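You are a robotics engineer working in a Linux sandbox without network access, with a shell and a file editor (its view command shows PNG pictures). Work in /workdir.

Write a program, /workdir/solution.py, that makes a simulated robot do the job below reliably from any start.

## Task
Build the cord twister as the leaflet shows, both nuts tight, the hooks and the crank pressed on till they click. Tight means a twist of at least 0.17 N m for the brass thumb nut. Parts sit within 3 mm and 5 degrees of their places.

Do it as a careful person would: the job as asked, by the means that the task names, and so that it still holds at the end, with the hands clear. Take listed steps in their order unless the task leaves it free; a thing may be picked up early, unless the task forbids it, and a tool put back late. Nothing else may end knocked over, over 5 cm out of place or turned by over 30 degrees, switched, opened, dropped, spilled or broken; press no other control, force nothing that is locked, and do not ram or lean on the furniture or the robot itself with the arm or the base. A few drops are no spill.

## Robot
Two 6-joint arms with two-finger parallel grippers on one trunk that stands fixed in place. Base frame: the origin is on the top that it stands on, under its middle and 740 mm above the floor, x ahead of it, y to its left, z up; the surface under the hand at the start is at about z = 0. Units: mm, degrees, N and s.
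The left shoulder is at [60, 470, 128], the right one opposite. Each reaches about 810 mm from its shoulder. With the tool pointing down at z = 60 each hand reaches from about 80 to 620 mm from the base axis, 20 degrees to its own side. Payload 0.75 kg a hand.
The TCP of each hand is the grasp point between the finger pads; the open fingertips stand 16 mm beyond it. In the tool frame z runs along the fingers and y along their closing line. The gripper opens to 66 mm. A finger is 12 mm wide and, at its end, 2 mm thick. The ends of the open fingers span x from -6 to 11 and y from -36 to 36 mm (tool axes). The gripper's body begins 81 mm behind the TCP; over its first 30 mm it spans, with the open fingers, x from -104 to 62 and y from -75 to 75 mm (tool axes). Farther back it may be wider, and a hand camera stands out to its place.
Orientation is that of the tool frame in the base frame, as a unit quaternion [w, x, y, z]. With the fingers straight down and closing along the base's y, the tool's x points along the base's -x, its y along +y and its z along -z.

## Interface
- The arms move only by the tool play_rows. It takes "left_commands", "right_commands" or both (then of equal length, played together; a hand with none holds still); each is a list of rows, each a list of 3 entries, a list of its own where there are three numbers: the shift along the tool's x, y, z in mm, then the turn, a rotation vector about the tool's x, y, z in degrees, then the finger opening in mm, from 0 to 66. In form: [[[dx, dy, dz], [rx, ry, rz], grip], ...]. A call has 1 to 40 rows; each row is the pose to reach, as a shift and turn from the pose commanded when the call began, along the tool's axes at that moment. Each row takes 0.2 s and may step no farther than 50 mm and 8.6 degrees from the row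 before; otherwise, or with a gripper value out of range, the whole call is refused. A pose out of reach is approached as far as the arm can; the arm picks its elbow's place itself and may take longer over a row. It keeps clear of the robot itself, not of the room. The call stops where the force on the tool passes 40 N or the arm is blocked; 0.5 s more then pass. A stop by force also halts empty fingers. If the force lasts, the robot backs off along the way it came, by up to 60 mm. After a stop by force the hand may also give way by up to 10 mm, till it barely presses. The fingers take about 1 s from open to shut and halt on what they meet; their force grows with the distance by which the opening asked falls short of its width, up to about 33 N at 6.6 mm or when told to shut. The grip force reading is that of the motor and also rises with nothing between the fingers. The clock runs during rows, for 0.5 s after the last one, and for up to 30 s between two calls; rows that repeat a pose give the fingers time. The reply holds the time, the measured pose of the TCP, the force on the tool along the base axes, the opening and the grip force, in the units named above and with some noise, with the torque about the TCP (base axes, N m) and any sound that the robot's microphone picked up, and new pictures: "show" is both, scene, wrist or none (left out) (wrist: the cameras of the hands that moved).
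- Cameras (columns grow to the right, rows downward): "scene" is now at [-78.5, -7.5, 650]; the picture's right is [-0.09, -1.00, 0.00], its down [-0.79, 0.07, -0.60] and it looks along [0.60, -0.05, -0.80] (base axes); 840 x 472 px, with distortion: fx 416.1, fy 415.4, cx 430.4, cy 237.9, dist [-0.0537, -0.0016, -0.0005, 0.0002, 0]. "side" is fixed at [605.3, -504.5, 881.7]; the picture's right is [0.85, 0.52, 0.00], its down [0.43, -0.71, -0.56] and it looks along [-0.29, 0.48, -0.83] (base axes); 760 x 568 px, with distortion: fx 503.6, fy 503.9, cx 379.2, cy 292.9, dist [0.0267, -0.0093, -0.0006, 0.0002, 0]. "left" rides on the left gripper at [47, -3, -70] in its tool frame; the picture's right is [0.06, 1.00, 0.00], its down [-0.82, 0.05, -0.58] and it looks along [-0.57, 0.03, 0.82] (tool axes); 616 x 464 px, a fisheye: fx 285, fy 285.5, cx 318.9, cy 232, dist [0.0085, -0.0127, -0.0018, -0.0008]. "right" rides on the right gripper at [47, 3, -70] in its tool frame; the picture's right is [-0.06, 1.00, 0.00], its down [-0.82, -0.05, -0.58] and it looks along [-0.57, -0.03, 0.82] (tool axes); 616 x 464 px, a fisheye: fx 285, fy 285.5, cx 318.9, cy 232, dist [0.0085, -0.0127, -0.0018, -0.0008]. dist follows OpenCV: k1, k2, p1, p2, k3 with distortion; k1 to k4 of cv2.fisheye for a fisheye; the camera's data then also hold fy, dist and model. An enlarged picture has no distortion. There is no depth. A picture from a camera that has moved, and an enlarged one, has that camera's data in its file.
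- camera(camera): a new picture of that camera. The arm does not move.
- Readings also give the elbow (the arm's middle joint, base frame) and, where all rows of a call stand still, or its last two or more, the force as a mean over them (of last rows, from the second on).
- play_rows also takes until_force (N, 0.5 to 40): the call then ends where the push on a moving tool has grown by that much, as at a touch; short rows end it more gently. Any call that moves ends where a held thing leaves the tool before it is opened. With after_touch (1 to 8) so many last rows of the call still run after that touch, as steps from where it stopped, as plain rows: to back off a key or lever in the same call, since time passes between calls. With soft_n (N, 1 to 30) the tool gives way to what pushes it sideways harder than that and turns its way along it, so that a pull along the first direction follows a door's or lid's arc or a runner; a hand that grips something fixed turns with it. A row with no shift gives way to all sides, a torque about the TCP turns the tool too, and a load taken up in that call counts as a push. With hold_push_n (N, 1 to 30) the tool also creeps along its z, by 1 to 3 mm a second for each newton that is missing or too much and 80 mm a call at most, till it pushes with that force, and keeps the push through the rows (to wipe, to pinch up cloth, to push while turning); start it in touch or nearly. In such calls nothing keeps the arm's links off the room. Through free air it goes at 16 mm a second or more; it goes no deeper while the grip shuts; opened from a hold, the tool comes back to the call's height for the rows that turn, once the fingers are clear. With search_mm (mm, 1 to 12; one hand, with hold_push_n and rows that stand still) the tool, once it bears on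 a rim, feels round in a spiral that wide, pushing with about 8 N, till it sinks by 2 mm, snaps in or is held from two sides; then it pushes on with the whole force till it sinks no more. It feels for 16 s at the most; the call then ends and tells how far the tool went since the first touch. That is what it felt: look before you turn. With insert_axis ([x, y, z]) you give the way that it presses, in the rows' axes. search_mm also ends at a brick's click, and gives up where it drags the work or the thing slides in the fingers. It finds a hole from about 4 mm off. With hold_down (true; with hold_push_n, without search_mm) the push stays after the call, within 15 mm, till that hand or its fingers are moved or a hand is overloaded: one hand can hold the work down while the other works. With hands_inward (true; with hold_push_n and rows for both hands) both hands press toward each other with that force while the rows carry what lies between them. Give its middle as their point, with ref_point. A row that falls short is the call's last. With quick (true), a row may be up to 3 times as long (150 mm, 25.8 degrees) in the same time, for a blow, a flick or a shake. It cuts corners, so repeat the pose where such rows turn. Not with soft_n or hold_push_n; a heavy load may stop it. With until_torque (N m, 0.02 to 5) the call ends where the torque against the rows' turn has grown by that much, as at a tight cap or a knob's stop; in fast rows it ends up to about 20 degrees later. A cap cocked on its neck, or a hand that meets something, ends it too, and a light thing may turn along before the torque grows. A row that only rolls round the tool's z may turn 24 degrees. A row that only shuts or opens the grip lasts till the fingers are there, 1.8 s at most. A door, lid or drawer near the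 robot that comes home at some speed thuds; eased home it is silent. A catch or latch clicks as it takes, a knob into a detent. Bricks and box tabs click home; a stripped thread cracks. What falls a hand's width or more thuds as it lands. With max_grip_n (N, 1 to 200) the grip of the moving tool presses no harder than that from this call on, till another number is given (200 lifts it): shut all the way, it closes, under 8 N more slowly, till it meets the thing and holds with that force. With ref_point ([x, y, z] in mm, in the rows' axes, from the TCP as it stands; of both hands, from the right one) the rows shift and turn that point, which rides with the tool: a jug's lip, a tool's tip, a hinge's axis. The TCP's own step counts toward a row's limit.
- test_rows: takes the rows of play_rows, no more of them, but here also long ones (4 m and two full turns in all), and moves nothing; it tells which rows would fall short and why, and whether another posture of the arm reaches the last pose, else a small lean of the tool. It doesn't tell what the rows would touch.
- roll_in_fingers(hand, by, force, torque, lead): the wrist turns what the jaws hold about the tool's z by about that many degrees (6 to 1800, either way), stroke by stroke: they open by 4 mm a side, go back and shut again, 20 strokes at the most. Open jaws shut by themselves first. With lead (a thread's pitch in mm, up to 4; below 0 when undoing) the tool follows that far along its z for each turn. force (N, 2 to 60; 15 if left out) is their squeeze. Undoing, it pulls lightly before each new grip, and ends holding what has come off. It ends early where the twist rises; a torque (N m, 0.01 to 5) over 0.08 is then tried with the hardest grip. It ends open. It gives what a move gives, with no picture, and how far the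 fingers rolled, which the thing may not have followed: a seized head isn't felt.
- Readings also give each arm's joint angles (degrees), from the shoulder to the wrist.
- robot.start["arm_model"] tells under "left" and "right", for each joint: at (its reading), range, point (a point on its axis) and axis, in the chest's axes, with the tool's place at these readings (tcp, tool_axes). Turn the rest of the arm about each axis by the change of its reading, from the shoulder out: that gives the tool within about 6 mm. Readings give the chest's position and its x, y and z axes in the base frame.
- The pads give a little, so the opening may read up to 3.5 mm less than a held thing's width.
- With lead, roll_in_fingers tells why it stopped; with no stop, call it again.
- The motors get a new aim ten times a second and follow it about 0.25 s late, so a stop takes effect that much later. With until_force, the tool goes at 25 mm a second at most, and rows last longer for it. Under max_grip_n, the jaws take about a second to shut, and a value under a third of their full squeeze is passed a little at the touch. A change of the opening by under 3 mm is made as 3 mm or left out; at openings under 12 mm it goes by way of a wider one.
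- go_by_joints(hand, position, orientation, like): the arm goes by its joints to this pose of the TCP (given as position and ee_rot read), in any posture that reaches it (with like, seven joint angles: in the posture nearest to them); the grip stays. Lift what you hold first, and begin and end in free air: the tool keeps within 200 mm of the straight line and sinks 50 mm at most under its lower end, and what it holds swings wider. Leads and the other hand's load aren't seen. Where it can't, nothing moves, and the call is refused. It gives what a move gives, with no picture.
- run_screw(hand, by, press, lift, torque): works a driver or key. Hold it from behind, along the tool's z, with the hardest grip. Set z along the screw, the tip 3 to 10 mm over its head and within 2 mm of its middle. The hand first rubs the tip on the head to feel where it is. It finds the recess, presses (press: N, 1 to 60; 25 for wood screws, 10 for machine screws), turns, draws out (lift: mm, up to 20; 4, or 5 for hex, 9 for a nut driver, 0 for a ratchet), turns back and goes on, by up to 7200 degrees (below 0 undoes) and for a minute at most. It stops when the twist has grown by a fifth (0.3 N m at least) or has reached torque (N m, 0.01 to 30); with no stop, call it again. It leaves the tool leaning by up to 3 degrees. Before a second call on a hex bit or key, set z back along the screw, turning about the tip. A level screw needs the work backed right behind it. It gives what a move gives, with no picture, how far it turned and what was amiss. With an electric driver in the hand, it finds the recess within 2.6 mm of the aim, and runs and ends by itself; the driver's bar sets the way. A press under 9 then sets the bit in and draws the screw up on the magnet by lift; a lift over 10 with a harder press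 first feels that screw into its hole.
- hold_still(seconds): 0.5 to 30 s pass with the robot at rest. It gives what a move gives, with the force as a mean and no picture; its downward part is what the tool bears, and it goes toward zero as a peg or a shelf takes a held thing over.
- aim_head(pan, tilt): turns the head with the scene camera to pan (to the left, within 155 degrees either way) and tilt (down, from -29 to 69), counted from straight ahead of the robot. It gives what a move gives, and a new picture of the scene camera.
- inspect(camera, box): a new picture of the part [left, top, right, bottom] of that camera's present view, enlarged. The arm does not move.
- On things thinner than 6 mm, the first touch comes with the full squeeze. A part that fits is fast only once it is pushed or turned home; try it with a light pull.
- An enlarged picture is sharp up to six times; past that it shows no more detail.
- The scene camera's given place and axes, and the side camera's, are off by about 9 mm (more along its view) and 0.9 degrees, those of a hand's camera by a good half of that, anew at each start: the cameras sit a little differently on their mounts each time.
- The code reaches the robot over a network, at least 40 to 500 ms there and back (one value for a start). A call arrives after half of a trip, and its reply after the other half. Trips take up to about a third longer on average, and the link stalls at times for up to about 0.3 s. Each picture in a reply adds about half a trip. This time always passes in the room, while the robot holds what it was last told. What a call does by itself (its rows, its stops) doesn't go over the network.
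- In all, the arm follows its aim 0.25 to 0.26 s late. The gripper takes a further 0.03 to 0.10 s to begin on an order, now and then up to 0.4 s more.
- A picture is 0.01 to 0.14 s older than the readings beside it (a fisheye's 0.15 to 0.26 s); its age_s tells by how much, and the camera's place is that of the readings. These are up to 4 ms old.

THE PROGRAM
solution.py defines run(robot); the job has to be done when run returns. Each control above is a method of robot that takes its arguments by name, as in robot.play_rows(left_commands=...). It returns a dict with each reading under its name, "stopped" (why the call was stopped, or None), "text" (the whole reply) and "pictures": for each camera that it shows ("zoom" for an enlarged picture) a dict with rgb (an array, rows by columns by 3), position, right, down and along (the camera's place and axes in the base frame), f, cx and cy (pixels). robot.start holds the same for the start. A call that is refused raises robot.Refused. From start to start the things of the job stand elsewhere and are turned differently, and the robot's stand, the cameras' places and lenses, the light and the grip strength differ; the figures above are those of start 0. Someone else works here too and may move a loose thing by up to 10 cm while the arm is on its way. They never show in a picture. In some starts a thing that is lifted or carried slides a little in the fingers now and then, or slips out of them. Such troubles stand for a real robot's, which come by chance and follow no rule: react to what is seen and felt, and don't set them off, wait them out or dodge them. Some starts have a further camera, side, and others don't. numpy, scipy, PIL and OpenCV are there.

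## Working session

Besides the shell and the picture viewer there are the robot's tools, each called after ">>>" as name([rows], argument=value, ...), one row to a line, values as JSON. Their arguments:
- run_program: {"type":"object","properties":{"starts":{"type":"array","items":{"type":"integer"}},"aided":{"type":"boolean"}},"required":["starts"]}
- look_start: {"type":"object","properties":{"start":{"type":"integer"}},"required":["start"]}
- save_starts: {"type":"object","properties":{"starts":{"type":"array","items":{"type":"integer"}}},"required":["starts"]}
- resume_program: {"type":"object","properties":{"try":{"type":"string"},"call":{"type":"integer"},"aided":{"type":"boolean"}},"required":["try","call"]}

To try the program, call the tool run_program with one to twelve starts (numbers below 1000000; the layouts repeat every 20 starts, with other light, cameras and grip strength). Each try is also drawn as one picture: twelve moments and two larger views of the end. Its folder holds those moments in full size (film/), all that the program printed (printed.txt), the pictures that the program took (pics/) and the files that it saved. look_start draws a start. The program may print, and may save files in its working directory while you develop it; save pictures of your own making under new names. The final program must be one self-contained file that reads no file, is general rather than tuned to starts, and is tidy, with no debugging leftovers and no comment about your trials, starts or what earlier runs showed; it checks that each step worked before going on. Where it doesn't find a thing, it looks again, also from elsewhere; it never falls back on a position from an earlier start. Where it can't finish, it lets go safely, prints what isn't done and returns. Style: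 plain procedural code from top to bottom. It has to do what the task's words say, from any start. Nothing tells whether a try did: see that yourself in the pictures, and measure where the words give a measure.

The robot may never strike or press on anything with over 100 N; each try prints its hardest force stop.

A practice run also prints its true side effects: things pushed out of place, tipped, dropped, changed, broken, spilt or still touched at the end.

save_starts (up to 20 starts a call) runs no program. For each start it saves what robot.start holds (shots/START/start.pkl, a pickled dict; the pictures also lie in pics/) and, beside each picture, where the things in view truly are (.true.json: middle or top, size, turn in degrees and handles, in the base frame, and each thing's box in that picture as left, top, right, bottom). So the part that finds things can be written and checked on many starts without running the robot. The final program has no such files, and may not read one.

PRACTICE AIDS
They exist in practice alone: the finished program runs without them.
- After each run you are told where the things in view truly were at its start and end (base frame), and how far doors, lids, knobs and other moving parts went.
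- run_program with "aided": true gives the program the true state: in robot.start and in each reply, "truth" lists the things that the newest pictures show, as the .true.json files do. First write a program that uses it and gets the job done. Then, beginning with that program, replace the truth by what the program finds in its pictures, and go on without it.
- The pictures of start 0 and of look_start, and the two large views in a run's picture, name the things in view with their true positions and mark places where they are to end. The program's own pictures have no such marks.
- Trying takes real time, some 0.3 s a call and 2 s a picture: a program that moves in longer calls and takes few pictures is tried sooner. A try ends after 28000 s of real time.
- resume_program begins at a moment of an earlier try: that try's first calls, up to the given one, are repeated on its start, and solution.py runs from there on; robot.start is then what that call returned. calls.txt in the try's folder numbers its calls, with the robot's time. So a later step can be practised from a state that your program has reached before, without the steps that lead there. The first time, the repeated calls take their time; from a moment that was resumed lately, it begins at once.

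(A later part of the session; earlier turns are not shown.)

View /workdir/tmp/m.png

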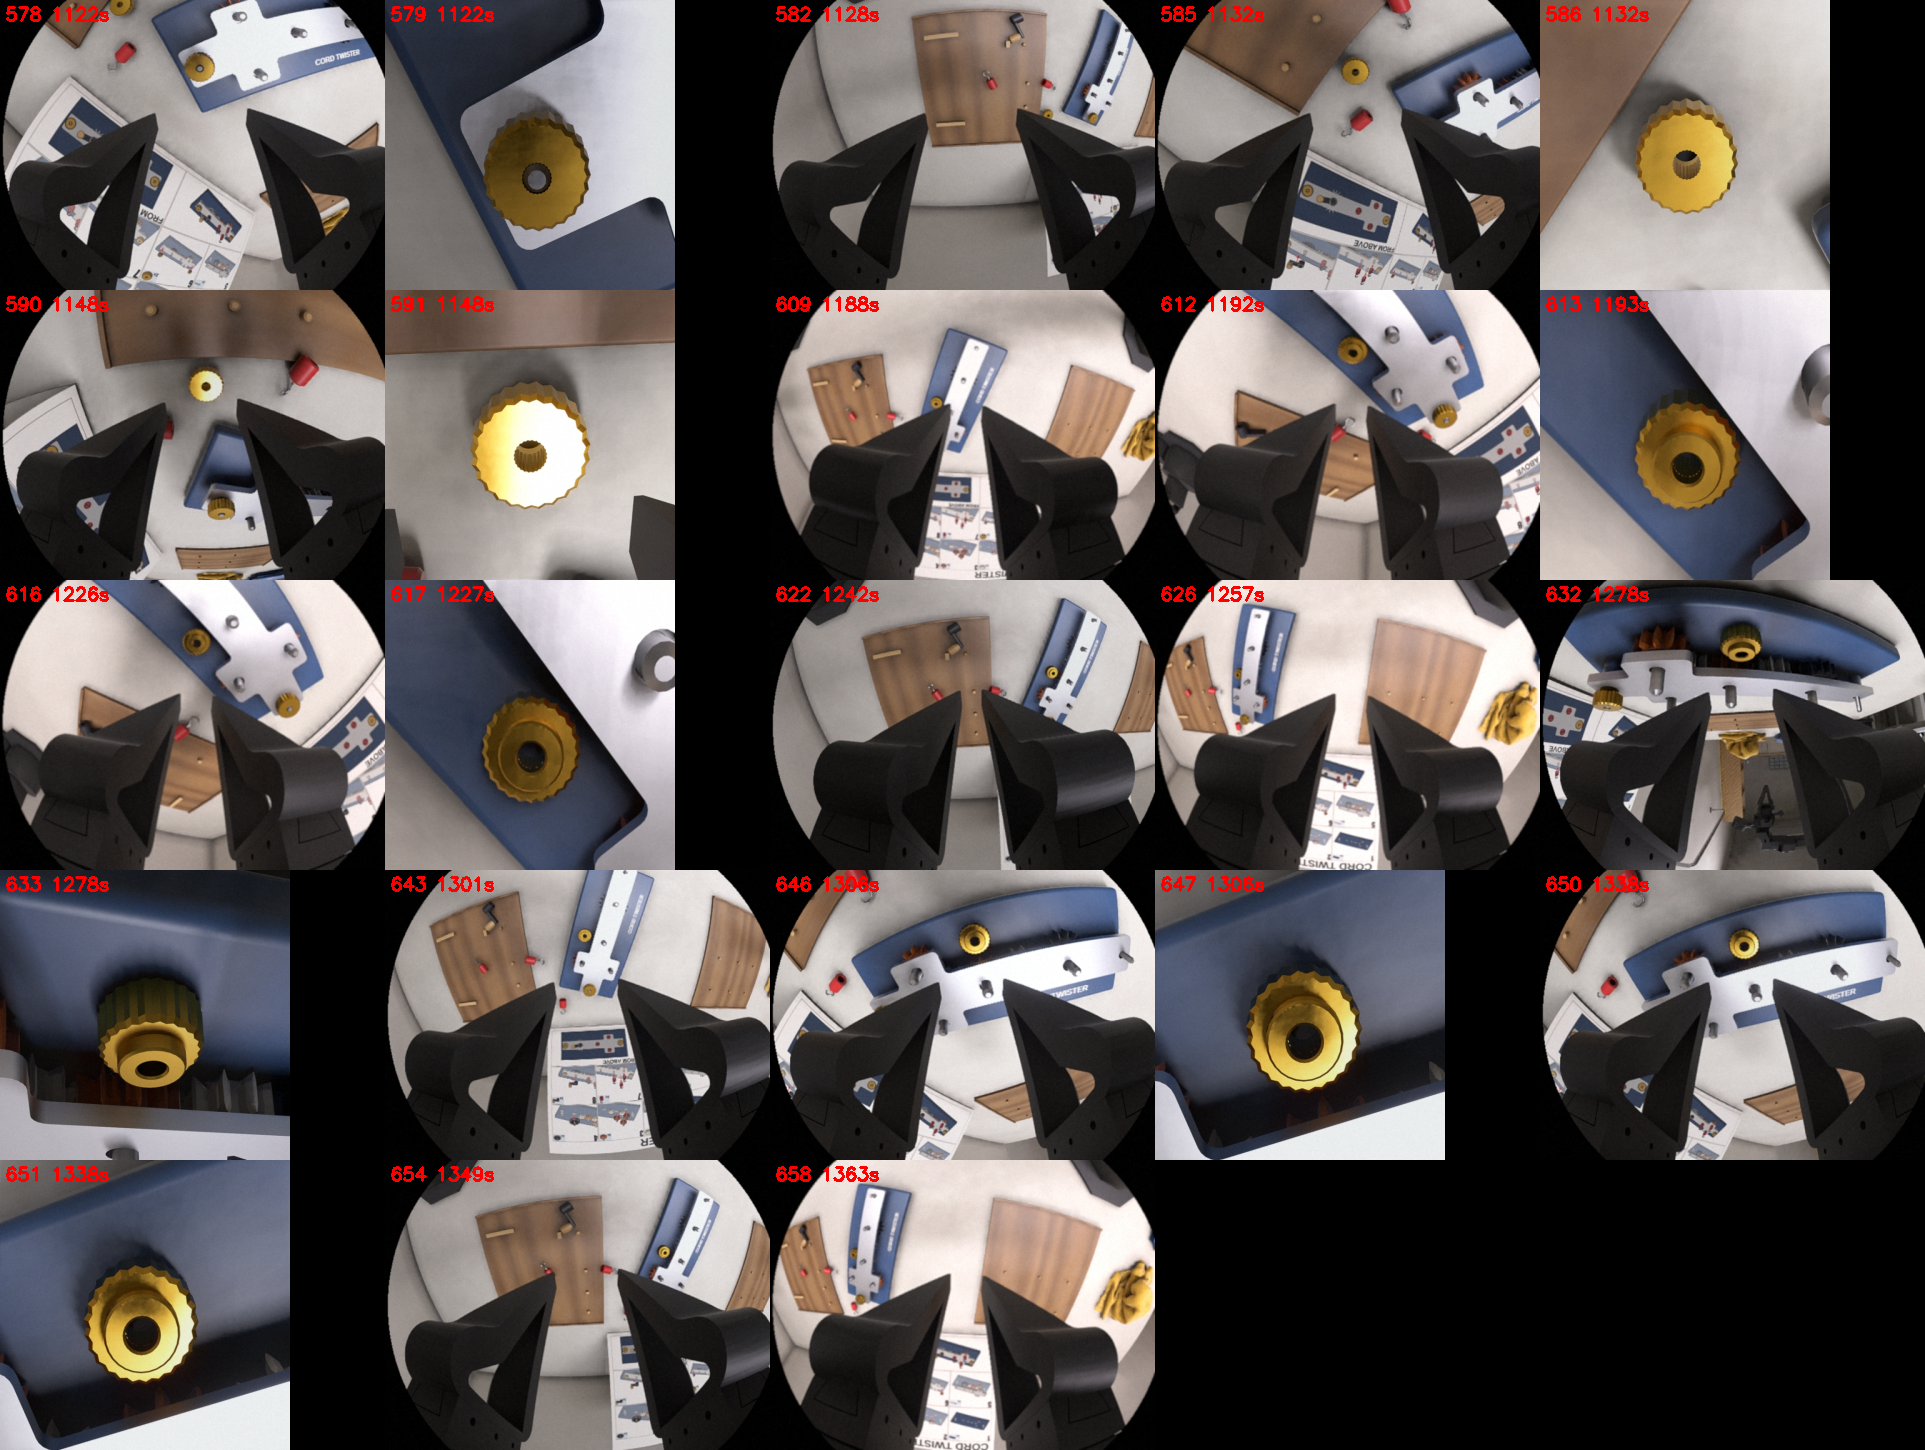

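```bash
cd /workdir && cat src/50_handle.py
```

```text
# ---------------------------------------------------------------- choosing a grasp

PITCHES = (0, 10, -10, 20, -20, 30, -30, 38, -38, 45, -45, 52)
HOVER = 30.0


def hand_round(kind, T, closing, pitch):
    """The hand pose that closes on a part along a line: level if that is nearly so, and off the table."""
    slope = 90 - angle_between(closing, EZ)
    R = rot(unit(np.cross(closing, EZ)) * (slope - np.clip(slope, -7, 7))) @ downward(heading(closing) + 90, pitch)
    room = (apply(T, kind.grip)[2] - abs(R[2, 1]) * kind.opening / 2) / -R[2, 2]
    return pose(apply(T, kind.grip), R) @ pose(EZ * np.clip(room, 1, kind.depth))


def grasps(job, kind, T, tried=(), steep=False):
    """The arms and hand poses that can take a part as it lies, after their costs, the cheapest first.
    Litter under the fingers and earlier tries count against a pose."""
    columns, options = obstacles(job), []
    lines = kind.lines or [rot(EZ * way) @ EY for way in heading(T[2]) + np.arange(0, 360, 15)]
    for closing in np.array(lines) @ T[:3, :3].T:
        slope = abs(90 - angle_between(closing, EZ))
        for pitch in PITCHES if slope < (50 if steep else 25 if kind.lines else 7) else ():
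            G = hand_round(kind, T, closing, pitch)
            across, along = np.abs(apply(inv(flat_pose(*G[:3, 3], heading(closing))), job.litter).T[:2])
            littered = (ramp(across, kind.opening / 2 + 6, kind.opening / 2) * ramp(along, 14, 7)).sum()
            distrust = sum(15 * (G[:3, 1] @ F[:3, 1]) ** 8 + 3 * (G[:3, 2] @ F[:3, 2]) ** 60
                           for F in tried if norm(G[:3, 3] - F[:3, 3]) < 20)
            slant = slope / 3 + (abs(pitch) + angle_between(G[:3, 2], -T[:3, 2])) / 15
            cost = slant + 6 * np.tanh(littered / 30) + distrust
            options += [(cost + pose_cost(job, arm, G, kind.opening, columns), arm, G)
                        for arm in job.arms if joint_margin(arm, shifted(G, 10 * EZ)) > 0]
    return sorted((option for option in options if np.isfinite(option[0])), key=lambda option: option[0])


def best_target(job, arm, kind, held, targets):
    """Of these poses for a held part, the one that suits the arm best, after its cost."""
    columns, options = obstacles(job), []
    for T in targets:
        H = T @ inv(held)
        if H[2, 2] < -0.45 and H[2, 0] > -0.72:
            slant = 10 * max(0, -0.2 - H[2, 0]) + 100 * max(0, 0.6 + H[2, 2], -0.62 - H[2, 0])
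            cost = pose_cost(job, arm, H, kind.width + 10, columns) + slant
            if np.isfinite(cost):
                options.append((cost + 0.7 * max(0, 8 - joint_margin(arm, shifted(H, HOVER * EZ))), T))
    return min(options, key=lambda option: option[0], default=(np.inf, None))


def plan_move(job, kind, T, options, targets, limit=np.inf):
    """The grasp that best brings a part from T to one of the targets; of infinite cost if none beats the limit."""
    plan = SimpleNamespace(cost=np.inf, kind=kind, targets=targets)
    for cost, arm, G in options:
        if cost < limit:
            cost += best_target(job, arm, kind, inv(G) @ T, targets)[0]
        if cost < limit:
            limit, plan.cost, plan.arm, plan.grasp = cost, cost, arm, G
    return plan


def free_spots(job, arm):
    """Bare places on the table or the board on an arm's side, the barest and handiest first. Notes what is taken."""
    middle = np.array([280, 190 * arm.sign, 3])
    grid = level_grid(middle - 300, middle + 300, 3, 2)
    view = look_at(job, arm, middle, 330, 180)
    if view is None:
        return []
    unseen = from_above(view, "any", grid)[1] == 0
    by_bed = (np.abs(apply(inv(job.bed), grid)[..., :2]) < (160, 90)).all(2)
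    taken = np.maximum(clutter(view, grid), unseen | by_bed | off_table(grid)).astype(np.float32)
    job.taken, spots = grid[taken > 0.5], []
    cost = cv2.blur(taken, (41, 41)) + norm(grid - middle, axis=2) / 8000
    cost[(np.abs(grid - middle)[..., :2] > (170, 200)).any(2)] = 2
    while len(spots) < 6 and (not spots or cost.min() < 0.15):
        spots.append(grid[np.unravel_index(cost.argmin(), cost.shape)])
        cost[norm(grid - spots[-1], axis=2) < 60] = 2
    return spots


def ways_down(job, kind, T, spot):
    """Ways to lay a part down at a spot: a cost, the pose in which it settles, and those in which it may be let go.
    A nut that lies upside down is turned over by way of its side."""
    if kind.seat == CLICKED:
        level_axis = turn_onto(T[:3, 2], unit(T[:3, 2] * [1, 1, 0] + 1e-6 * EX)) @ T[:3, :3]
        rests = [anchored(kind.grip, spot + 8 * EZ, rot(EZ * way) @ level_axis) for way in range(0, 360, 20)]
        return [(3, laid, [laid]) for laid in rests]
    if kind is PLATE:
        rests = [flat_pose(*spot, way) for way in range(0, 360, 30)]
        return [(3 + (np.abs(apply(inv(laid), job.taken)[:, :2]) < (135, 42)).all(1).sum() / 30, laid, [laid])
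                for laid in rests]
    if kind is NUT and T[2, 2] < -0.5:
        leans = [pose(R=rot(EY * 8) @ rot(EZ * way)) for way in range(0, 360, 15)]
        return [(6, laid, [laid @ lean for lean in leans]) for laid in (pose(spot + 13 * EZ, R) for R in LYING)]
    return [(3 + tilt / 3, pose(spot),
             [pose(spot + EZ * tilt / 3, rot(EZ * way) @ rot(EY * tilt) @ rot(EZ * (side - heading(T[2]))))
              for way in range(0, 360, 30) for side in (0, 180)]) for tilt in (0, 15, 30, 40)]


def held_by(kind, grip, depth, lines, width):
    return SimpleNamespace(**dict(vars(kind), grip=grip, depth=depth, lines=lines, width=width, opening=width + 11))


def plan_way(job, kind, T, targets, tried):
    """The move straight to the targets if that is easy; else perhaps one that lays the part down for an easier one."""
    best = plan_move(job, kind, T, grasps(job, kind, T, tried), targets)
    easy = 24 if kind is PLATE or kind.seat == CLICKED else 12
    if best.cost < easy:
        return best
    holds = [kind] + [held_by(kind, *hold) for hold in SPARE_HOLDS[kind.name]]
    options = [grasps(job, hold, T, tried, steep=True) for hold in holds]
    arms = sorted(job.arms, key=lambda arm: -arm.sign * T[1, 3])
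    for spot in (spot for arm in arms for spot in free_spots(job, arm)):
        for onward, settled, rests in ways_down(job, kind, T, spot):
            onward += plan_move(job, kind, settled, grasps(job, kind, settled), targets, best.cost - onward).cost
            for rank, hold in enumerate(holds if onward < best.cost else ()):
                plan = plan_move(job, hold, T, options[rank], rests, best.cost - onward)
                plan.cost += onward + 3 * rank
                best = min(best, plan, key=lambda option: option.cost)
        if best.targets is not targets and best.cost < easy + 6:
            break
    return best


# ---------------------------------------------------------------- taking and placing

def let_go(arm):
    """Open the fingers and lift them. A push leaves the aim deeper than reckoned: by any lag beyond the friction's."""
    set_opening(arm, arm.width + 11)
    arm.load = None
    lift(arm, HOVER)
    arm.aim = np.clip(arm.aim, arm.q - FRICTION_LAG, arm.q + FRICTION_LAG)


def reach_round(job, arm, kind, T, G, opening):
    """Bring the open fingers round a part, after a last look from above it.
    Gives its pose; None if it has gone or something is in the way."""
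    set_opening(arm, opening, 1)
    if not travel(job, arm, shifted(G, HOVER * EZ)):
        return None
    fit = track(closer(look(arm), kind, apply(T, kind.middle)), kind.shape, T,
                spread_about(T, pose(apply(T, kind.grip)), (2.5, 2.5, 1.2, 3, 3, 3)), (7, 5, 3, 2, 1.5, 1))
    if fit.support < 0.45:
        return None
    G = shifted(G, apply(fit.pose, kind.grip) - apply(T, kind.grip))
    line_up(arm, G, apply(T, np.vstack(hull(kind)))[:, 2].max() - G[2, 3] + 12, 0.8)
    return fit.pose if lower(arm, G[2, 3], 1.0) < 10 else None


def pick(job, arm, kind, T, G):
    """Take a part up by the grasp G. The fingers open wider where the shoulder brings them down aslant.
    The pads centre the part and turn it square to their line."""
    slant = abs(G[:3, 1] @ unit(hand_pose(arm, joints_for(arm, G) + SHOULDER)[:3, 3] - G[:3, 3]))
    T = reach_round(job, arm, kind, T, G, max(kind.opening, kind.width + 8 + 24 * slant))
    if T is None:
        return False
    close_fingers(arm)
    held = inv(hand_pose(arm)) @ T
    closing = held[1, :3] * (EZ if abs(held[1, 2]) > 0.7 else 1 - EZ)
    squared = turn_onto(held[:3, :3] @ unit(closing), EY) @ held[:3, :3]
    arm.load = SimpleNamespace(kind=kind, held=anchored(kind.grip, apply(held, kind.grip) * [1, 0, 1], squared))
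    if not (holding(arm) and lift(arm, HOVER) and holding(arm)):
        let_go(arm)
    return holding(arm)


def sight_load(arm, view):
    """Measure how the part sits in the fingers; it can slide between the pads and turn about their line.
    A hook and the crank are seen end on, which tells nothing of their place along their axis."""
    kind, held, hand = arm.load.kind, arm.load.held, hand_pose(arm, view.q)
    view = closer(view, kind, apply(hand @ held, kind.middle))
    pivot = pose(kind.grip, rot(EZ * (heading(held[1]) - 90)))
    spread = (3, 0.3, 2.5, 1, 3, 1.5) if kind is PLATE else (2.5, 0.3, 0.03 if kind.seat == CLICKED else 2.5, 1, 7, 6)
    for turns, least in (([0], 0.6), (range(-60, 61, 15), 0.4)):
        guesses = [hand @ held @ pivot @ pose(R=rot(EY * turn)) @ inv(pivot) for turn in turns]
        fit = best_fit(view, kind, guesses, pivot, spread)
        if fit.support > least:
            arm.load.held = inv(hand) @ fit.pose
            break


def carried(arm):
    return hand_pose(arm) @ arm.load.held


def aim_at_pin(job, arm, seat):
    """Line a held part up over its pin, by looks at both. Gives the hand's pose at which they meet, or None."""
    kind, H = arm.load.kind, None
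    for _ in range(4):
        view = look(arm)
        if not holding(arm):
            return None
        sight_load(arm, view)
        bed = follow_bed(job, view, [apply(carried(arm), piece) for piece in hull(kind)])
        if bed is None:
            seek_bed(job, arm)
            return None
        goal = shifted(bed @ seat, (kind.entry - kind.seat) * EZ)
        if kind.seat > POST_TOP:
            goal = goal @ flat_pose(0, 0, 0, heading((inv(goal) @ carried(arm))[:, 0]))
        bores = apply(arm.load.held, [(*p, 0) for p in (POSTS if kind is PLATE else [(0, 0)])])
        before, H = H, goal @ inv(arm.load.held)
        if angle_between(H[:3, 2], hand_pose(arm)[:3, 2]) > 12:
            return None
        if before is not None and lined_up(arm, H, bores, 0.9):
            break
        line_up(arm, H, 12, 0.9 if kind is PLATE else 0.6, bores)
    return H


def on_pin(job, kind, T, pin, within=3.5):
    """Whether a part at T sits on its pin, as far down as it goes without force."""
    local = inv(job.bed) @ T
    highest = kind.entry - 3.5 if kind.seat > POST_TOP else kind.seat + 4.2
    return (norm(local[:2, 3] - pin) < within and local[2, 3] < highest and angle_between(local[:3, 2], EZ) < 12
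            and (kind is not PLATE or abs(heading(local[:, 0])) < 3))


def put_on(job, arm, seats):
    """Slide a held part onto its pin, in whichever of the seats' turns suits the arm; it is let go only there."""
    kind = arm.load.kind
    for _ in range(5):
        if not holding(arm):
            return False
        cost, target = best_target(job, arm, kind, arm.load.held, [job.bed @ seat for seat in seats])
        if not np.isfinite(cost):
            return False
        seat = inv(job.bed) @ target
        if not travel(job, arm, shifted(target @ inv(arm.load.held), (kind.entry - kind.seat + HOVER) * EZ)):
            continue
        H = aim_at_pin(job, arm, seat)
        if H is None:
            continue
        lower(arm, H[2, 3] - 3)
        for search in ({}, {"search_mm": 4}):
            press(arm, 5, **search)
            if not holding(arm):
                return False
            if on_pin(job, kind, carried(arm), seat[:2, 3], 11):
                return True
        if not lift(arm, HOVER):
            return True
    return False


def lay_down(job, arm, rests=()):
    """Lower a held part gently onto the table: in one of these poses, or else on any bare spot, the hand upright."""
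    kind, held = arm.load.kind, arm.load.held
    T = best_target(job, arm, kind, held, rests)[1]
    if T is None:
        hang = max(0, apply(held, np.vstack(hull(kind)))[:, 2].max())
        T = best_target(job, arm, kind, held, [pose(spot + hang * EZ, downward(way)) @ held
                                               for spot in free_spots(job, arm) for way in range(0, 360, 30)])[1]
    if T is not None and travel(job, arm, shifted(T @ inv(held), HOVER * EZ)):
        lower(arm, (T @ inv(held))[2, 3] + 4)
        press(arm, 4)
```

```bash
cd /workdir && cat src/45_find.py && cat src/15_shapes.py
```

```text
# ---------------------------------------------------------------- finding parts

SURVEY = [(330, 300), (140, 150), (430, 400), (330, 30), (470, 170), (250, 430)]
STANDS = [(18, 0, 110), (60, 470, 125), (60, -470, 125)]
LOOSE_SPREAD = (3, 3, 3, 12, 12, 12)
PLATE_SPREAD = (4, 4, 4, 3, 3, 3)


def best_fit(view, kind, guesses, pivot, spread, blockers=()):
    """The best fit of a part from several guesses and from nudges of the best; spread is about a frame on the part."""
    def fit(T, reaches):
        return track(view, kind.shape, T, spread_about(T, T @ pivot, spread), reaches, blockers)

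    nudges = [pivot @ twist(way * step) @ inv(pivot)
              for step in np.diag(spread) if step.max() > 2 for way in (1.2, -1.2)]
    best = max((fit(T, (7, 5, 3, 2, 1.5, 1)) for T in guesses), key=lambda f: f.score)
    for _ in range(3):
        rival = max((fit(best.pose @ nudge, (4, 3, 2, 1.5, 1, 1)) for nudge in nudges), key=lambda f: f.score)
        if rival.score < best.score + 1:
            break
        best = rival
    return best


def closer(view, kind, point):
    return view if kind is PLATE else zoom(view, point, kind.size)


def litter(view, kind, T):
    """Points round a part at which the view shows other things: pegs, rims and its neighbours."""
    middle = apply(T, kind.middle)
    grid = level_grid(middle - 45, middle + 45, middle[2] - 2, 0.5)
    colours, sharpness = from_above(view, "any", grid)
    own = covered(view, [apply(T, piece) for piece in hull(kind)], grid) | (sharpness == 0)
    free = (cv2.dilate(own, np.ones((7, 7))) == 0)[..., None] * np.ones(3)
    fine, coarse = (cv2.GaussianBlur(np.log(colours + 0.2) * free, (0, 0), blur)
                    / (cv2.GaussianBlur(free, (0, 0), blur) + 1e-6) for blur in (1, 2.5))
    return grid[norm((fine - coarse) * free, axis=2) > 0.07]


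def laid_level(view, kind, fit):
    """One view hardly tells the slope of a part on its side; it lies level unless that fits much worse."""
    frame = pose(apply(fit.pose, kind.middle), rot(EZ * heading(fit.pose[:, 2])))
    if angle_between(fit.pose[:3, 2], frame[:3, 0]) > 15:
        return fit.pose
    T = anchored(kind.middle, frame[:3, 3], turn_onto(fit.pose[:3, 2], frame[:3, 0]) @ fit.pose[:3, :3])
    rival = track(view, kind.shape, T, spread_about(T, frame, (3, 3, 3, 6, 0.2, 6)), (7, 5, 3, 2, 1.5, 1))
    return rival.pose if rival.score > 0.72 * fit.score else fit.pose


def fit_part(job, view, kind, *groups):
    """The pose of a part that lies free, from groups of guesses along one line of sight; None if it isn't there.
    Where it may lie in any way, the best fit is also tried end for end."""
    view, fits = closer(view, kind, apply(groups[0][0], kind.middle)), []
    pivot, spread = pose(kind.middle), PLATE_SPREAD if kind is PLATE else LOOSE_SPREAD
    pieces = [apply(job.bed @ T, piece) for other, T in job.built for piece in hull(other)]
    for guesses in groups:
        blockers = [piece for piece in pieces if piece[:, 2].max() > apply(guesses[0], kind.middle)[2] + 3]
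        fits.append(best_fit(view, kind, guesses, pivot, spread, blockers))
        if (kind is NUT or kind is HOOK) and len(guesses) == len(kind.rests):
            flipped = [fits[-1].pose @ pivot @ pose(R=rot(180 * axis)) @ inv(pivot) for axis in (EX, EY)]
            fits.append(best_fit(view, kind, flipped, pivot, spread, blockers))
    fit = max(fits, key=lambda f: f.score)
    if fit.support < 0.55 or fit.score < 32:
        return None
    job.depth = max(job.depth, apply(fit.pose, kind.middle)[0] + 15)
    job.litter = litter(view, kind, fit.pose)
    return laid_level(view, kind, fit)


def off_table(grid):
    stands = [norm(grid[..., :2] - [x, y], axis=2) < radius for x, y, radius in STANDS]
    return np.any(stands, 0) | (np.abs(grid[..., 1]) > 560)


def suspects(job, view, kind, centre, reach, least):
    """Guesses at the loose parts of a kind that a view shows round a centre, the likeliest first."""
    low, high = np.array(centre[:2]) - reach, np.array(centre[:2]) + reach
    if kind is PLATE:
        T, score = match_flat(view, kind.shape, level_grid(low - 100, high + 100, 20, 3))
        return [shifted(T, 14 * EZ)] if score > least + 0.1 else []
    grid = level_grid(low, high, 13, 1.25)
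    built = [apply(job.bed @ T, piece) for other, T in job.built if other.paint == kind.paint for piece in hull(other)]
    score = likeness(view, kind, grid) * (from_above(view, kind.paint, grid)[1] > 0.35)
    score[off_table(grid) | (covered(view, built, grid) > 0)] = 0
    guesses = []
    while score.max() > least and len(guesses) < 4:
        point = grid[np.unravel_index(score.argmax(), score.shape)]
        guesses.append(pose(point - kind.middle))
        score[norm(grid - point, axis=2) < kind.spot + 12] = 0
    return guesses


def on_bed(job, point):
    return np.all(np.abs(apply(inv(job.bed), point)[:2]) < SLAB.max(0)[:2] + 8)


def close_view(job, arm, kind, point, turn=0):
    return look_at(job, arm, point, 260 if kind is PLATE else 150, heading(arm.points[1] - point) + turn, 5)


def examine(job, arm, kind, guess, turn):
    """Look closely at a suspect and try every way in which the part may lie there."""
    point = apply(guess, kind.middle)
    view = close_view(job, arm, kind, point, turn)
    guesses = view and suspects(job, view, kind, point, 65, 0.2)
    if not guesses:
        return None
    guess = min(guesses[:2], key=lambda T: norm(apply(T, kind.middle) - point))
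    eye, point = camera_pose(view)[:3, 3], apply(guess, kind.middle)
    heights = [point[2], 28, 40, 52] if on_bed(job, point) else [point[2]]
    places = [eye + (point - eye) * (eye[2] - z) / (eye[2] - point[2]) for z in heights]
    T = fit_part(job, view, kind, *([anchored(kind.middle, p, guess[:3, :3] @ R) for R in kind.rests] for p in places))
    return recheck(job, arm, kind, T) if T is not None and on_bed(job, T[:3, 3]) else T


def recheck(job, arm, kind, T):
    """The pose of a part that should be near T, or None. On the bed, it has gone along wherever that has."""
    local, riding = inv(job.bed) @ T, on_bed(job, T[:3, 3])
    for turn in (0, 60, -60):
        view = close_view(job, arm, kind, apply(T, kind.middle), turn)
        if view and riding:
            if follow_bed(job, view, [apply(T, piece) for piece in hull(kind)]) is None:
                view = seek_bed(job, arm) and close_view(job, arm, kind, apply(job.bed @ local, kind.middle), turn)
        found = fit_part(job, view, kind, [job.bed @ local, T] if riding else [T]) if view else None
        if found is not None:
            return found


def find(job, kind, first_arm, hint=None):
    """The pose of a loose part: round the hint if there is one, then all over the table, ever less choosily."""
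    arms = sorted(job.arms, key=lambda arm: arm is not first_arm)
    places = [(arm, (x, y * arm.sign, 12)) for arm in arms for x, y in SURVEY]
    if hint is not None:
        places.insert(0, (job.arms[int(hint[1] < 0)], (*hint[:2], 12)))
    for least, turn in ((0.4, 0), (0.2, 60), (0.2, -60)):
        tried = []
        for arm, target in places:
            view = look_at(job, arm, target, 330, 180 + turn / 2)
            guesses = suspects(job, view, kind, target, 260, least) if view else []
            for guess in sorted(guesses, key=lambda T: hint is not None and norm(T[:2, 3] - hint[:2])):
                if all(norm(guess[:2, 3] - point) > 15 for point in tried):
                    tried.append(guess[:2, 3])
                    T = examine(job, arm, kind, guess, turn)
                    if T is not None:
                        return T


# ---------------------------------------------------------------- shapes
# A shape is a list of layers: convex pieces, and the colour channel in which they are bright.
# Each layer hides those before it; one without a channel does nothing else. A flat layer faces away from the first.

def ring(radius, z, x=0.0, y=0.0, count=24):
    angles = np.arange(count) * 2 * np.pi / count
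    return np.stack([x + radius * np.cos(angles), y + radius * np.sin(angles), np.full(count, z)], 1)


def cylinder(radius, low, high, x=0.0, y=0.0):
    return np.vstack([ring(radius, low, x, y), ring(radius, high, x, y)])


def box(xs, ys, zs):
    return np.array([[x, y, z] for x in xs for y in ys for z in zs], float)


def lathe(profile, x=0.0, y=0.0):
    return np.vstack([ring(radius, z, x, y) for radius, z in profile])


def gear(teeth):
    hub = 1.25 * teeth - 2.9
    tooth = np.vstack([box((hub - 1, hub + 2.2), (-1.7, 1.7), (2, 10)),
                       box((hub - 1, hub + 5.2), (-0.3, 0.3), (0, 12))])
    return [cylinder(hub, 0, 12)] + [tooth @ rot(EZ * 360 * k / teeth).T for k in range(teeth)]


def knurl(count, profile):
    ridge = np.array([rot(EZ * side * 180 / count) @ [radius * (0.93 if side else 1), 0, z]
                      for radius, z in profile for side in (-1, 0, 1)])
    core = lathe([(0.93 * radius, z) for radius, z in profile])
    return [core] + [ridge @ rot(EZ * 360 * k / count).T for k in range(count)]


def lattice(xs, ys, zs, spacing=14):
    return box(*(np.linspace(low, high, int((high - low) / spacing) + 2) for low, high in (xs, ys, zs)))


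# The bed and the places on it, in a frame on the table under its middle.
WHITE_PINS = [(-45.0, 0.0), (15.8, 0.0)]
HOOK_PINS = [(-60.2, 26.33), (-60.2, -26.33), (-14.6, 0.0)]
CRANK_PIN = (53.7, 0.0)
PINS = WHITE_PINS + HOOK_PINS + [CRANK_PIN]
POSTS = [(-106.0, 0.0), (114.0, 0.0)]
WASHER_TOP, PIN_TOP, POST_TOP, PLATE_TOP, CLICKED, THREAD_START, STUD_TOP = 18.0, 29.0, 31.5, 37.5, 40.5, 43.5, 52.0

SLAB = np.vstack([box((-129.6, 129.6), (-57.5, 57.5), (1, 14.3)), box((-127, 127), (-55, 55), (17,))])
BED = [([SLAB], "bed"),
       ([ring(9.2, WASHER_TOP, *p) for p in PINS] + [ring(8.1, POST_TOP, *p) for p in POSTS], "steel"),
       ([cylinder(3.5, 18, PIN_TOP, *p) for p in PINS] + [cylinder(4, POST_TOP, STUD_TOP, *p) for p in POSTS], None)]
BED_COLUMNS = ([(x, 0, 58, 17) for x in range(-80, 81, 40)] + [(*p, 3, PIN_TOP) for p in PINS]
               + [(*p, 8, POST_TOP) for p in POSTS] + [(*p, 3, STUD_TOP) for p in POSTS])

TOOTH_RIDGES = [box((10, 17.1), (-0.35, 0.35), (12,)) @ rot(EZ * 30 * k).T for k in range(12)]
NUT_PROFILE = [(11.2, 4), (12.1, 5), (12.1, 13), (11.2, 14)]
WIRE_PATH = np.array([(0, 0, 20.9), (0, 0, 25), (0, 3.7, 28.7), (0, 4.9, 31.5), (0, 4.7, 34.3), (0, 2.9, 36.7),
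                      (0, 0, 37.6), (0, -2.9, 36.7), (0, -4.7, 34.3), (0, -5, 32)])
BEAD = 0.95 * unit(box(*[(-1, 0, 1)] * 3))
WIRE = [np.vstack([a + BEAD, b + BEAD]) for a, b in zip(WIRE_PATH, WIRE_PATH[1:])]
SHAFT = lathe([(4, 12), (4, 32), (2, 34)])
CRANK_ARM = np.vstack([box((5, 36), (-5, 5), (14, 18)), box((5, 35), (-6, 6), (14, 18)),
                       box((5, 35), (-5, 5), (13, 19))])

UPRIGHT = [np.eye(3)]
ASKEW = [rot(rot(EZ * way) @ EX * tilt) @ rot(EZ * way / 7) for tilt in (16, 38) for way in range(tilt, 360, 60)]
LYING = [rot(EZ * way) @ rot(EY * 90) for way in range(0, 360, 30)]
UPSIDE_DOWN = [R @ rot(EX * 180) for R in UPRIGHT + ASKEW]
TOPPLED = LYING + [R @ rot(EY * 35) for R in LYING]

# A kind of part, in a frame at the bottom of its bore:
#   columns  upright cylinders (x, y, radius, top) that hold it
#   paint    the channel that shows it, as a spot of radius `spot` round the point `middle`
#   rests    the ways in which it may lie, and size how much of the table a close view of it takes in
#   period   the turn after which it looks the same
#   grip     the point that the pads hold, the tips reaching `depth` beyond it
#   lines    the directions in which the fingers may close on it; none if it is round there
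#   width    what the fingers read there, and opening how far they open for it
#   entry    the height at which its bore meets its pin, and seat where it ends

WHITE_GEAR = SimpleNamespace(
    name="white gear", shape=[([ring(12.1, 12, count=36)] + TOOTH_RIDGES, "light"), ([ring(3.25, 12)], "dark")],
    columns=[(0, 0, 17.5, 12)],
    paint="white paint", spot=12, middle=(0, 0, 11), rests=UPRIGHT + ASKEW, size=65, period=30,
    grip=(0, 0, 6), depth=2.5, lines=[rot(EZ * way) @ EY for way in range(15, 360, 30)], width=32.2, opening=48,
    entry=PIN_TOP, seat=WASHER_TOP)
ORANGE_GEAR = SimpleNamespace(
    name="orange gear", shape=[(gear(12), "orange"), ([SHAFT], "any")], columns=[(0, 0, 17.5, 12), (0, 0, 4, 34)],
    paint="orange paint", spot=15, middle=(0, 0, 7), rests=UPRIGHT + ASKEW + TOPPLED, size=65, period=30,
    grip=(0, 0, 20), depth=4.5, lines=[], width=6.4, opening=26, entry=PIN_TOP, seat=WASHER_TOP)
BLACK_GEAR = SimpleNamespace(
    name="black gear", shape=[(gear(18), "dark"), ([SHAFT], "any")], columns=[(0, 0, 25, 12), (0, 0, 4, 34)],
    paint="black paint", spot=22, middle=(0, 0, 7), rests=UPRIGHT + ASKEW + TOPPLED, size=80, period=20,
    grip=(0, 0, 20), depth=4.5, lines=[], width=6.4, opening=26, entry=PIN_TOP, seat=WASHER_TOP)
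PLATE = SimpleNamespace(
    name="cover plate",
    shape=[([box((-118, 126), (-18.1, 18.1), (6,)), box((-80.3, -40.1), (-38.3, 38.3), (6,))], "any"),
           ([ring(4.75, 6, *p) for p in HOOK_PINS + [CRANK_PIN, POSTS[0]]] + [ring(3.7, 6, *POSTS[1])], "any")],
    columns=[(x, 0, 18, 6) for x in range(-100, 109, 16)] + [(-60, 20, 20, 6), (-60, -20, 20, 6)],
    paint=None, spot=40, middle=(0, 0, 6), rests=UPRIGHT, size=300, period=360,
    grip=(-3, 0, 3), depth=5, lines=[EY, -EY], width=35.2, opening=54, entry=STUD_TOP, seat=POST_TOP)
NUT = SimpleNamespace(
    name="thumb nut",
    shape=[(knurl(24, NUT_PROFILE) + [cylinder(7, 0, 4)], "any"),
           (knurl(24, NUT_PROFILE[2:3]), "any"), (knurl(24, NUT_PROFILE[3:]), "any"), ([ring(3.25, 14)], "dark"),
           (knurl(24, NUT_PROFILE[1:2]), "any"), (knurl(24, NUT_PROFILE[:1]), "any"),
           ([ring(7, 0)], "any"), ([ring(3.25, 0)], "dark")],
    columns=[(0, 0, 12, 14)],
    paint="brass", spot=11, middle=(0, 0, 9), rests=UPRIGHT + ASKEW + LYING + UPSIDE_DOWN, size=55, period=15,
    grip=(0, 0, 9), depth=5, lines=[], width=22.7, opening=38, entry=STUD_TOP, seat=THREAD_START)
HOOK = SimpleNamespace(
    name="hook", shape=[([lathe([(7, 0), (8, 1), (8, 18), (6, 20)])], "red"), ([ring(8, 18)], "any"),
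                        ([ring(6, 20)], "any"), (WIRE, "any")],
    columns=[(0, 0, 8, 39)],
    paint="red paint", spot=9, middle=(0, 0, 10), size=70, period=360,
    rests=[R @ rot(EZ * turn) for R in LYING + UPRIGHT for turn in (0, 180)],
    grip=(0, 0, 12), depth=2.5, lines=[], width=14.5, opening=30, entry=STUD_TOP, seat=CLICKED)
CRANK = SimpleNamespace(
    name="crank", shape=[([lathe([(8, 0), (9, 1), (9, 18), (7, 20)]), CRANK_ARM], "dark"),
                         ([lathe([(5, 19), (7.5, 26), (7.5, 37.5), (6.8, 39.3), (5, 40)], 30)], "any")],
    columns=[(0, 0, 9, 20), (17, 0, 7, 19), (30, 0, 7.5, 40)],
    paint="black paint", spot=10, middle=(1, 0, 11), size=105, period=360,
    rests=[rot(EZ * way) @ rot(turn) for turn, step in ((90 * EX, 10), (-90 * EX, 10), (20 * EY, 20), (215 * EY, 20))
           for way in range(0, 360, step)],
    grip=(30, 0, 32), depth=2.5, lines=[], width=13.6, opening=28, entry=STUD_TOP, seat=CLICKED)

# Other holds (grip, depth, lines, width) by which a part that lies against something can be laid elsewhere.
SPARE_HOLDS = {
    WHITE_GEAR.name: [((0, 0, 7.5), 1, WHITE_GEAR.lines, 32.2)],
    ORANGE_GEAR.name: [((0, 0, 27), 2, [], 6.4), ((0, 0, 6), 2, WHITE_GEAR.lines, 32.2)],
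    BLACK_GEAR.name: [((0, 0, 27), 2, [], 6.4),
                      ((0, 0, 6), 2, [rot(EZ * way) @ EY for way in range(0, 360, 20)], 47.5)],
    PLATE.name: [((x, 0, 3), 3, PLATE.lines, 35.2) for x in (-3, 25, -25, 50)],
    NUT.name: [((0, 0, 10), 2, [], 22.7), ((0, 0, 7), 1, [EZ, -EZ], 12.7)],
    HOOK.name: [((0, 0, 19.3), 5, [EZ, -EZ], 38),
                ((0, 0, 32.5), 4, [EY, -EY], 10.5), ((0, 0, 32.5), 4, [EX, -EX], 1.5)],
    CRANK.name: [((0, 0, 10), 5, [EZ, -EZ], 19), ((0, 0, 5.5), 3, [], 16.6)]}

# A finger from its tip, and the gripper's body from between the tips, along the tool's axes.
FINGER = np.array([[-39, 9.5, -100], [-5, 0, 0], [5, 0, 0], [5, 1.9, 0], [13.5, 21, -42], [17, 24, -53],
                   [17, 45, -58], [8, 90, -70], [-20, 90, -95]])
FINGER_EDGES = np.array([[[4.9, 0, 0], [-4.9, 0, 0]], [[-4.9, 0, 0], [-15.3, 2.9, -30]],
                         [[4.9, 1.9, 0], [8.2, 9.1, -16]]])
FINGER_POINTS = np.array([[x, y, -h] for h in (0, 4, 8, 13, 19, 26, 35, 46, 60, 75)
                          for x in np.linspace(-5 - 0.45 * h, 5 + 0.2 * h, 4) for y in (0.1 * h, 2 + 0.45 * h)])
HAND_BODY = np.vstack([lattice((-30, 20), (-76, 76), (-112, -88)), lattice((38, 58), (-12, 12), (-106, -88)),
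                       lattice((-116, -40), (-36, 36), (-150, -104), 20),
                       lattice((-40, 40), (-40, 40), (-250, -130), 45)])
```

```bash
cd /workdir && cat src/25_moves.py src/27_room.py
```

```text
# ---------------------------------------------------------------- moves

def rest(arm):
    take_reading(arm, arm.robot.hold_still(seconds=0.5))


def set_opening(arm, opening, rows=3, **options):
    arm.opening = min(opening, 66.0)
    play(arm, [arm.aim] * rows, **options)


def close_fingers(arm, force=200):
    set_opening(arm, 0.0, 2, max_grip_n=force)


def holding(arm):
    return arm.load is not None and abs(arm.width - arm.load.kind.width) < 3


def lift(arm, by):
    """False if the hand is held down."""
    height = hand_pose(arm)[2, 3] + by
    play(arm, line(arm, arm.aim, raised(arm, arm.aim, height), 12))
    return hand_pose(arm)[2, 3] > height - 0.8 * by


def roll(arm, angle, step, **options):
    """Turn the last joint alone. False if that was stopped."""
    steps = np.linspace(0, angle * ROLL, min(40, int(abs(angle) / step) + 1) + 1)[1:]
    return send(arm, steps, arm.aim + steps[-1], **options)


def wobble(arm, centre, size, rows):
    """Friction leaves each joint somewhere near its aim; a dying wobble shakes it loose."""
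    swings = [centre + size * (1 - i / rows) * (-1) ** i for i in range(rows)]
    return play(arm, line(arm, arm.aim, centre, 12) + swings + [centre])


def misses(arm, q, H, points):
    """How far lowering the shoulder alone would leave the hand from H: its points sideways, then its turn."""
    landing = hand_pose(arm, at_height(arm, q, H[2, 3]))
    sideways = (apply(landing, points) - apply(H, points))[:, :2]
    return np.r_[sideways.ravel(), 0.4 * rotvec(landing[:3, :3] @ H[:3, :3].T)]


def lined_up(arm, H, points, tolerance):
    miss = misses(arm, arm.q, H, points)
    return norm(miss[:-3].reshape(-1, 2), axis=1).max() < tolerance and norm(miss[-3:]) < 1.2 * tolerance


def line_up(arm, H, gap, tolerance, points=((0, 0, 0),)):
    """Hover a gap above H, so that lowering the shoulder alone brings the hand's points onto it."""
    hover, trim = at_height(arm, joints_for(arm, H), H[2, 3] + gap), None
    for _ in range(14):
        if trim is None:
            if not wobble(arm, hover, DITHER, 20):
                return False
            arm.aim = arm.aim + 0.7 * (arm.q - arm.aim)
        elif not wobble(arm, arm.aim + np.r_[0, 0, 0, 0.75 * trim], WRIST_DITHER, 8):
            return False
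        if lined_up(arm, H, points, tolerance):
            break
        miss = misses(arm, arm.q, H, points)
        slopes = np.array([misses(arm, arm.q + step, H, points) - miss for step in np.eye(6)[3:]]).T
        trim = np.linalg.lstsq(slopes, -miss, rcond=None)[0]
        if norm(miss + slopes @ trim) > 0.5 or norm(trim) > 3 or hand_pose(arm)[2, 3] < H[2, 3] + gap - 6:
            trim = None
    return True


def lower(arm, height, slack=2.0):
    """Lower the hand to a height by the shoulder alone, then stop pushing. Gives by how much it stays above."""
    stuck = 0.5
    for _ in range(3):
        before = hand_pose(arm)[2, 3]
        if before < height + slack:
            break
        goal = arm.aim + at_height(arm, arm.q, height) - arm.q + stuck * SHOULDER
        if not play(arm, list(np.linspace(arm.aim, goal, int((before - height) / 3) + 2)[1:])):
            break
        stuck = 0.0
        if arm.aim[1] - arm.q[1] > (1.5 if hand_pose(arm)[2, 3] > before - 0.5 else 2.4):
            break
    play(arm, [arm.aim + SHOULDER * (arm.q - arm.aim - 0.2)])
    return hand_pose(arm)[2, 3] - height


def press(arm, force, rows=10, **options):
    """Creep straight down till the hand pushes with a force."""
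    axis = -forward(arm, arm.q + arm.offsets)[2, :3]
    return play(arm, [arm.aim] * rows, hold_push_n=force, insert_axis=axis.tolist(), **options)


# ---------------------------------------------------------------- room for the hand

TRUNK = (18, 0, 55, 900)
BOARD_HEIGHT, LOOSE_HEIGHT = 8.0, 29.0
TRAVEL_HEIGHT = 135.0
WALL = -575.0  # the right arm's stand reaches this far, and the wall may be just behind it
UPPER_ARM = box((-40, 40), (-35, 35), (320,))


def hull(kind):
    return [cylinder(radius, 0, top, x, y) for x, y, radius, top in kind.columns]


def obstacles(job):
    """Upright cylinders (x, y, radius, top) round the trunk and what has been built so far."""
    columns = [TRUNK]
    if job.bed is not None:
        for listed, T in [(BED_COLUMNS, np.eye(4))] + [(kind.columns, T) for kind, T in job.built]:
            columns += [(*apply(job.bed @ T, [x, y, 0])[:2], radius, T[2, 3] + top) for x, y, radius, top in listed]
    return np.array(columns, float)


def elbow_room(arm, q):
    return apply(joint_frames(arm, q[:2])[1], arm.points[1] + UPPER_ARM)[:, 1].min() - WALL


def clearance(job, arm, q, opening, columns, load=()):
    """The arm's distance from the columns, the leaflet that leans behind the work, the boards and the wall."""
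    finger = FINGER_POINTS + [0, opening / 2, 0]
    x, y, z = apply(hand_pose(arm, q), np.vstack([HAND_BODY, finger, finger * [1, -1, 1], *load])).T
    beside = np.hypot(x[:, None] - columns[:, 0], y[:, None] - columns[:, 1]) - columns[:, 2]
    leaflet = np.max([0.9 * (job.depth + 0.45 * z - x), np.abs(y) - 340, z - 280], 0)
    return min(np.maximum(beside, z[:, None] - columns[:, 3]).min(), leaflet.min(),
               z[:len(HAND_BODY)].min() - BOARD_HEIGHT, y.min() - WALL, elbow_room(arm, q))


def pose_cost(job, arm, H, opening, columns):
    """How awkward a hand pose is; infinite where it is out of reach, touches something or leaves no way up."""
    q = joints_for(arm, H)
    margin = min((q - JOINT_LOW).min(), (JOINT_HIGH - q).min())
    room = clearance(job, arm, q, opening, columns) if margin > 0 else -1
    if room < 0 or elbow_room(arm, q) < 140 and elbow_room(arm, raised(arm, q, TRAVEL_HEIGHT)) < 0:
        return np.inf
    tightness = max(0, 5 - room, LOOSE_HEIGHT - apply(H, HAND_BODY)[:, 2].min())
    return 0.4 * max(0, 12 - margin) + 2 * tightness + (abs(q[3]) + abs(q[5])) / 70


def route(job, arm, H, extra, near, far):
    """Joint aims up, across between two depths and down to a hand pose, after the room that they leave."""
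    columns, goal = obstacles(job), joints_for(arm, H)
    load = [] if arm.load is None else [apply(arm.load.held, p) for p in hull(arm.load.kind)]
    hang = max([0] + [-(p @ H[2, :3]).min() for p in load])
    ends = [raised(arm, q, job.top + hang + 30 + extra) for q in (arm.aim, goal)]
    drawn = [reach_for(arm, q, np.clip(hand_pose(arm, q)[:3, 3], [near, -900, 0], [far, 900, 900])) for q in ends]
    stops = [arm.aim, ends[0], *drawn, ends[1], goal]
    legs = [line(arm, a, b) if np.abs(a - b).max() > 0.01 else [] for a, b in zip(stops, stops[1:])]
    return min([12] + [clearance(job, arm, q, arm.width, columns, load) for q in sum(legs[1:4], [])]), sum(legs, [])


def move_over(job, arm, H):
    """Go to a hand pose; where the direct way is tight or blocked, by a higher one over the middle of the table."""
    ways, loaded = [(0, 0, 900), (45, 0, 900), (0, 330, 390), (45, 330, 390), (100, 300, 300)], holding(arm)
    for _ in range(2):
        routes = []
        while len(routes) < len(ways) and all(room < 12 for room, _ in routes):
            routes.append(route(job, arm, H, *ways[len(routes)]))
        best = np.argmax([room for room, _ in routes])
        if play(arm, routes[best][1]):
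            return True
        if loaded and not holding(arm):
            break
        del ways[best]
    return False


def park(job, arm):
    arm.parked = arm.parked or move_over(job, arm, pose((290, arm.sign * 450, 200), downward(180)))
    return arm.parked


def travel(job, arm, H):
    """Go to a hand pose with the other arm out of the way."""
    arm.parked = False
    return park(job, job.arms[arm is job.arms[0]]) and move_over(job, arm, H)


def camera_at(arm, target, distance, yaw, pitch, lean):
    """The hand pose that shows a target in the clear part of the picture, above the fingers."""
    R = downward(yaw, pitch) @ rot(EX * lean)
    eye = (inv(arm.tips) @ arm.mount)[:3, 3]
    return pose(target - R @ (eye + distance * rot(-10 * EY) @ EZ), R)


def look_at(job, arm, target, distance, yaw=None, pitch=0.0, lean=0.0):
    """Take a picture of a target, from as near the wanted side as the arm gets; None if it cannot."""
    if yaw is None:
        yaw = heading(arm.points[1] - target)
    columns, options = obstacles(job) + [0, 0, 20, 8], []
    for turn in (0, -30, 30, -60, 60, -90, 90):
        for more in (0, 10, -10, 20, 30, 40):
            for farther in (0, 40):
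                H = camera_at(arm, np.array(target, float), distance + farther, yaw + turn, pitch + more, lean)
                cost = pose_cost(job, arm, shifted(H, -12 * EZ), arm.width, columns)
                options.append((cost + abs(turn) / 20 + abs(more) / 5 + farther / 8, H))
    cost, H = min(options, key=lambda option: option[0])
    return look(arm) if np.isfinite(cost) and travel(job, arm, H) else None
```

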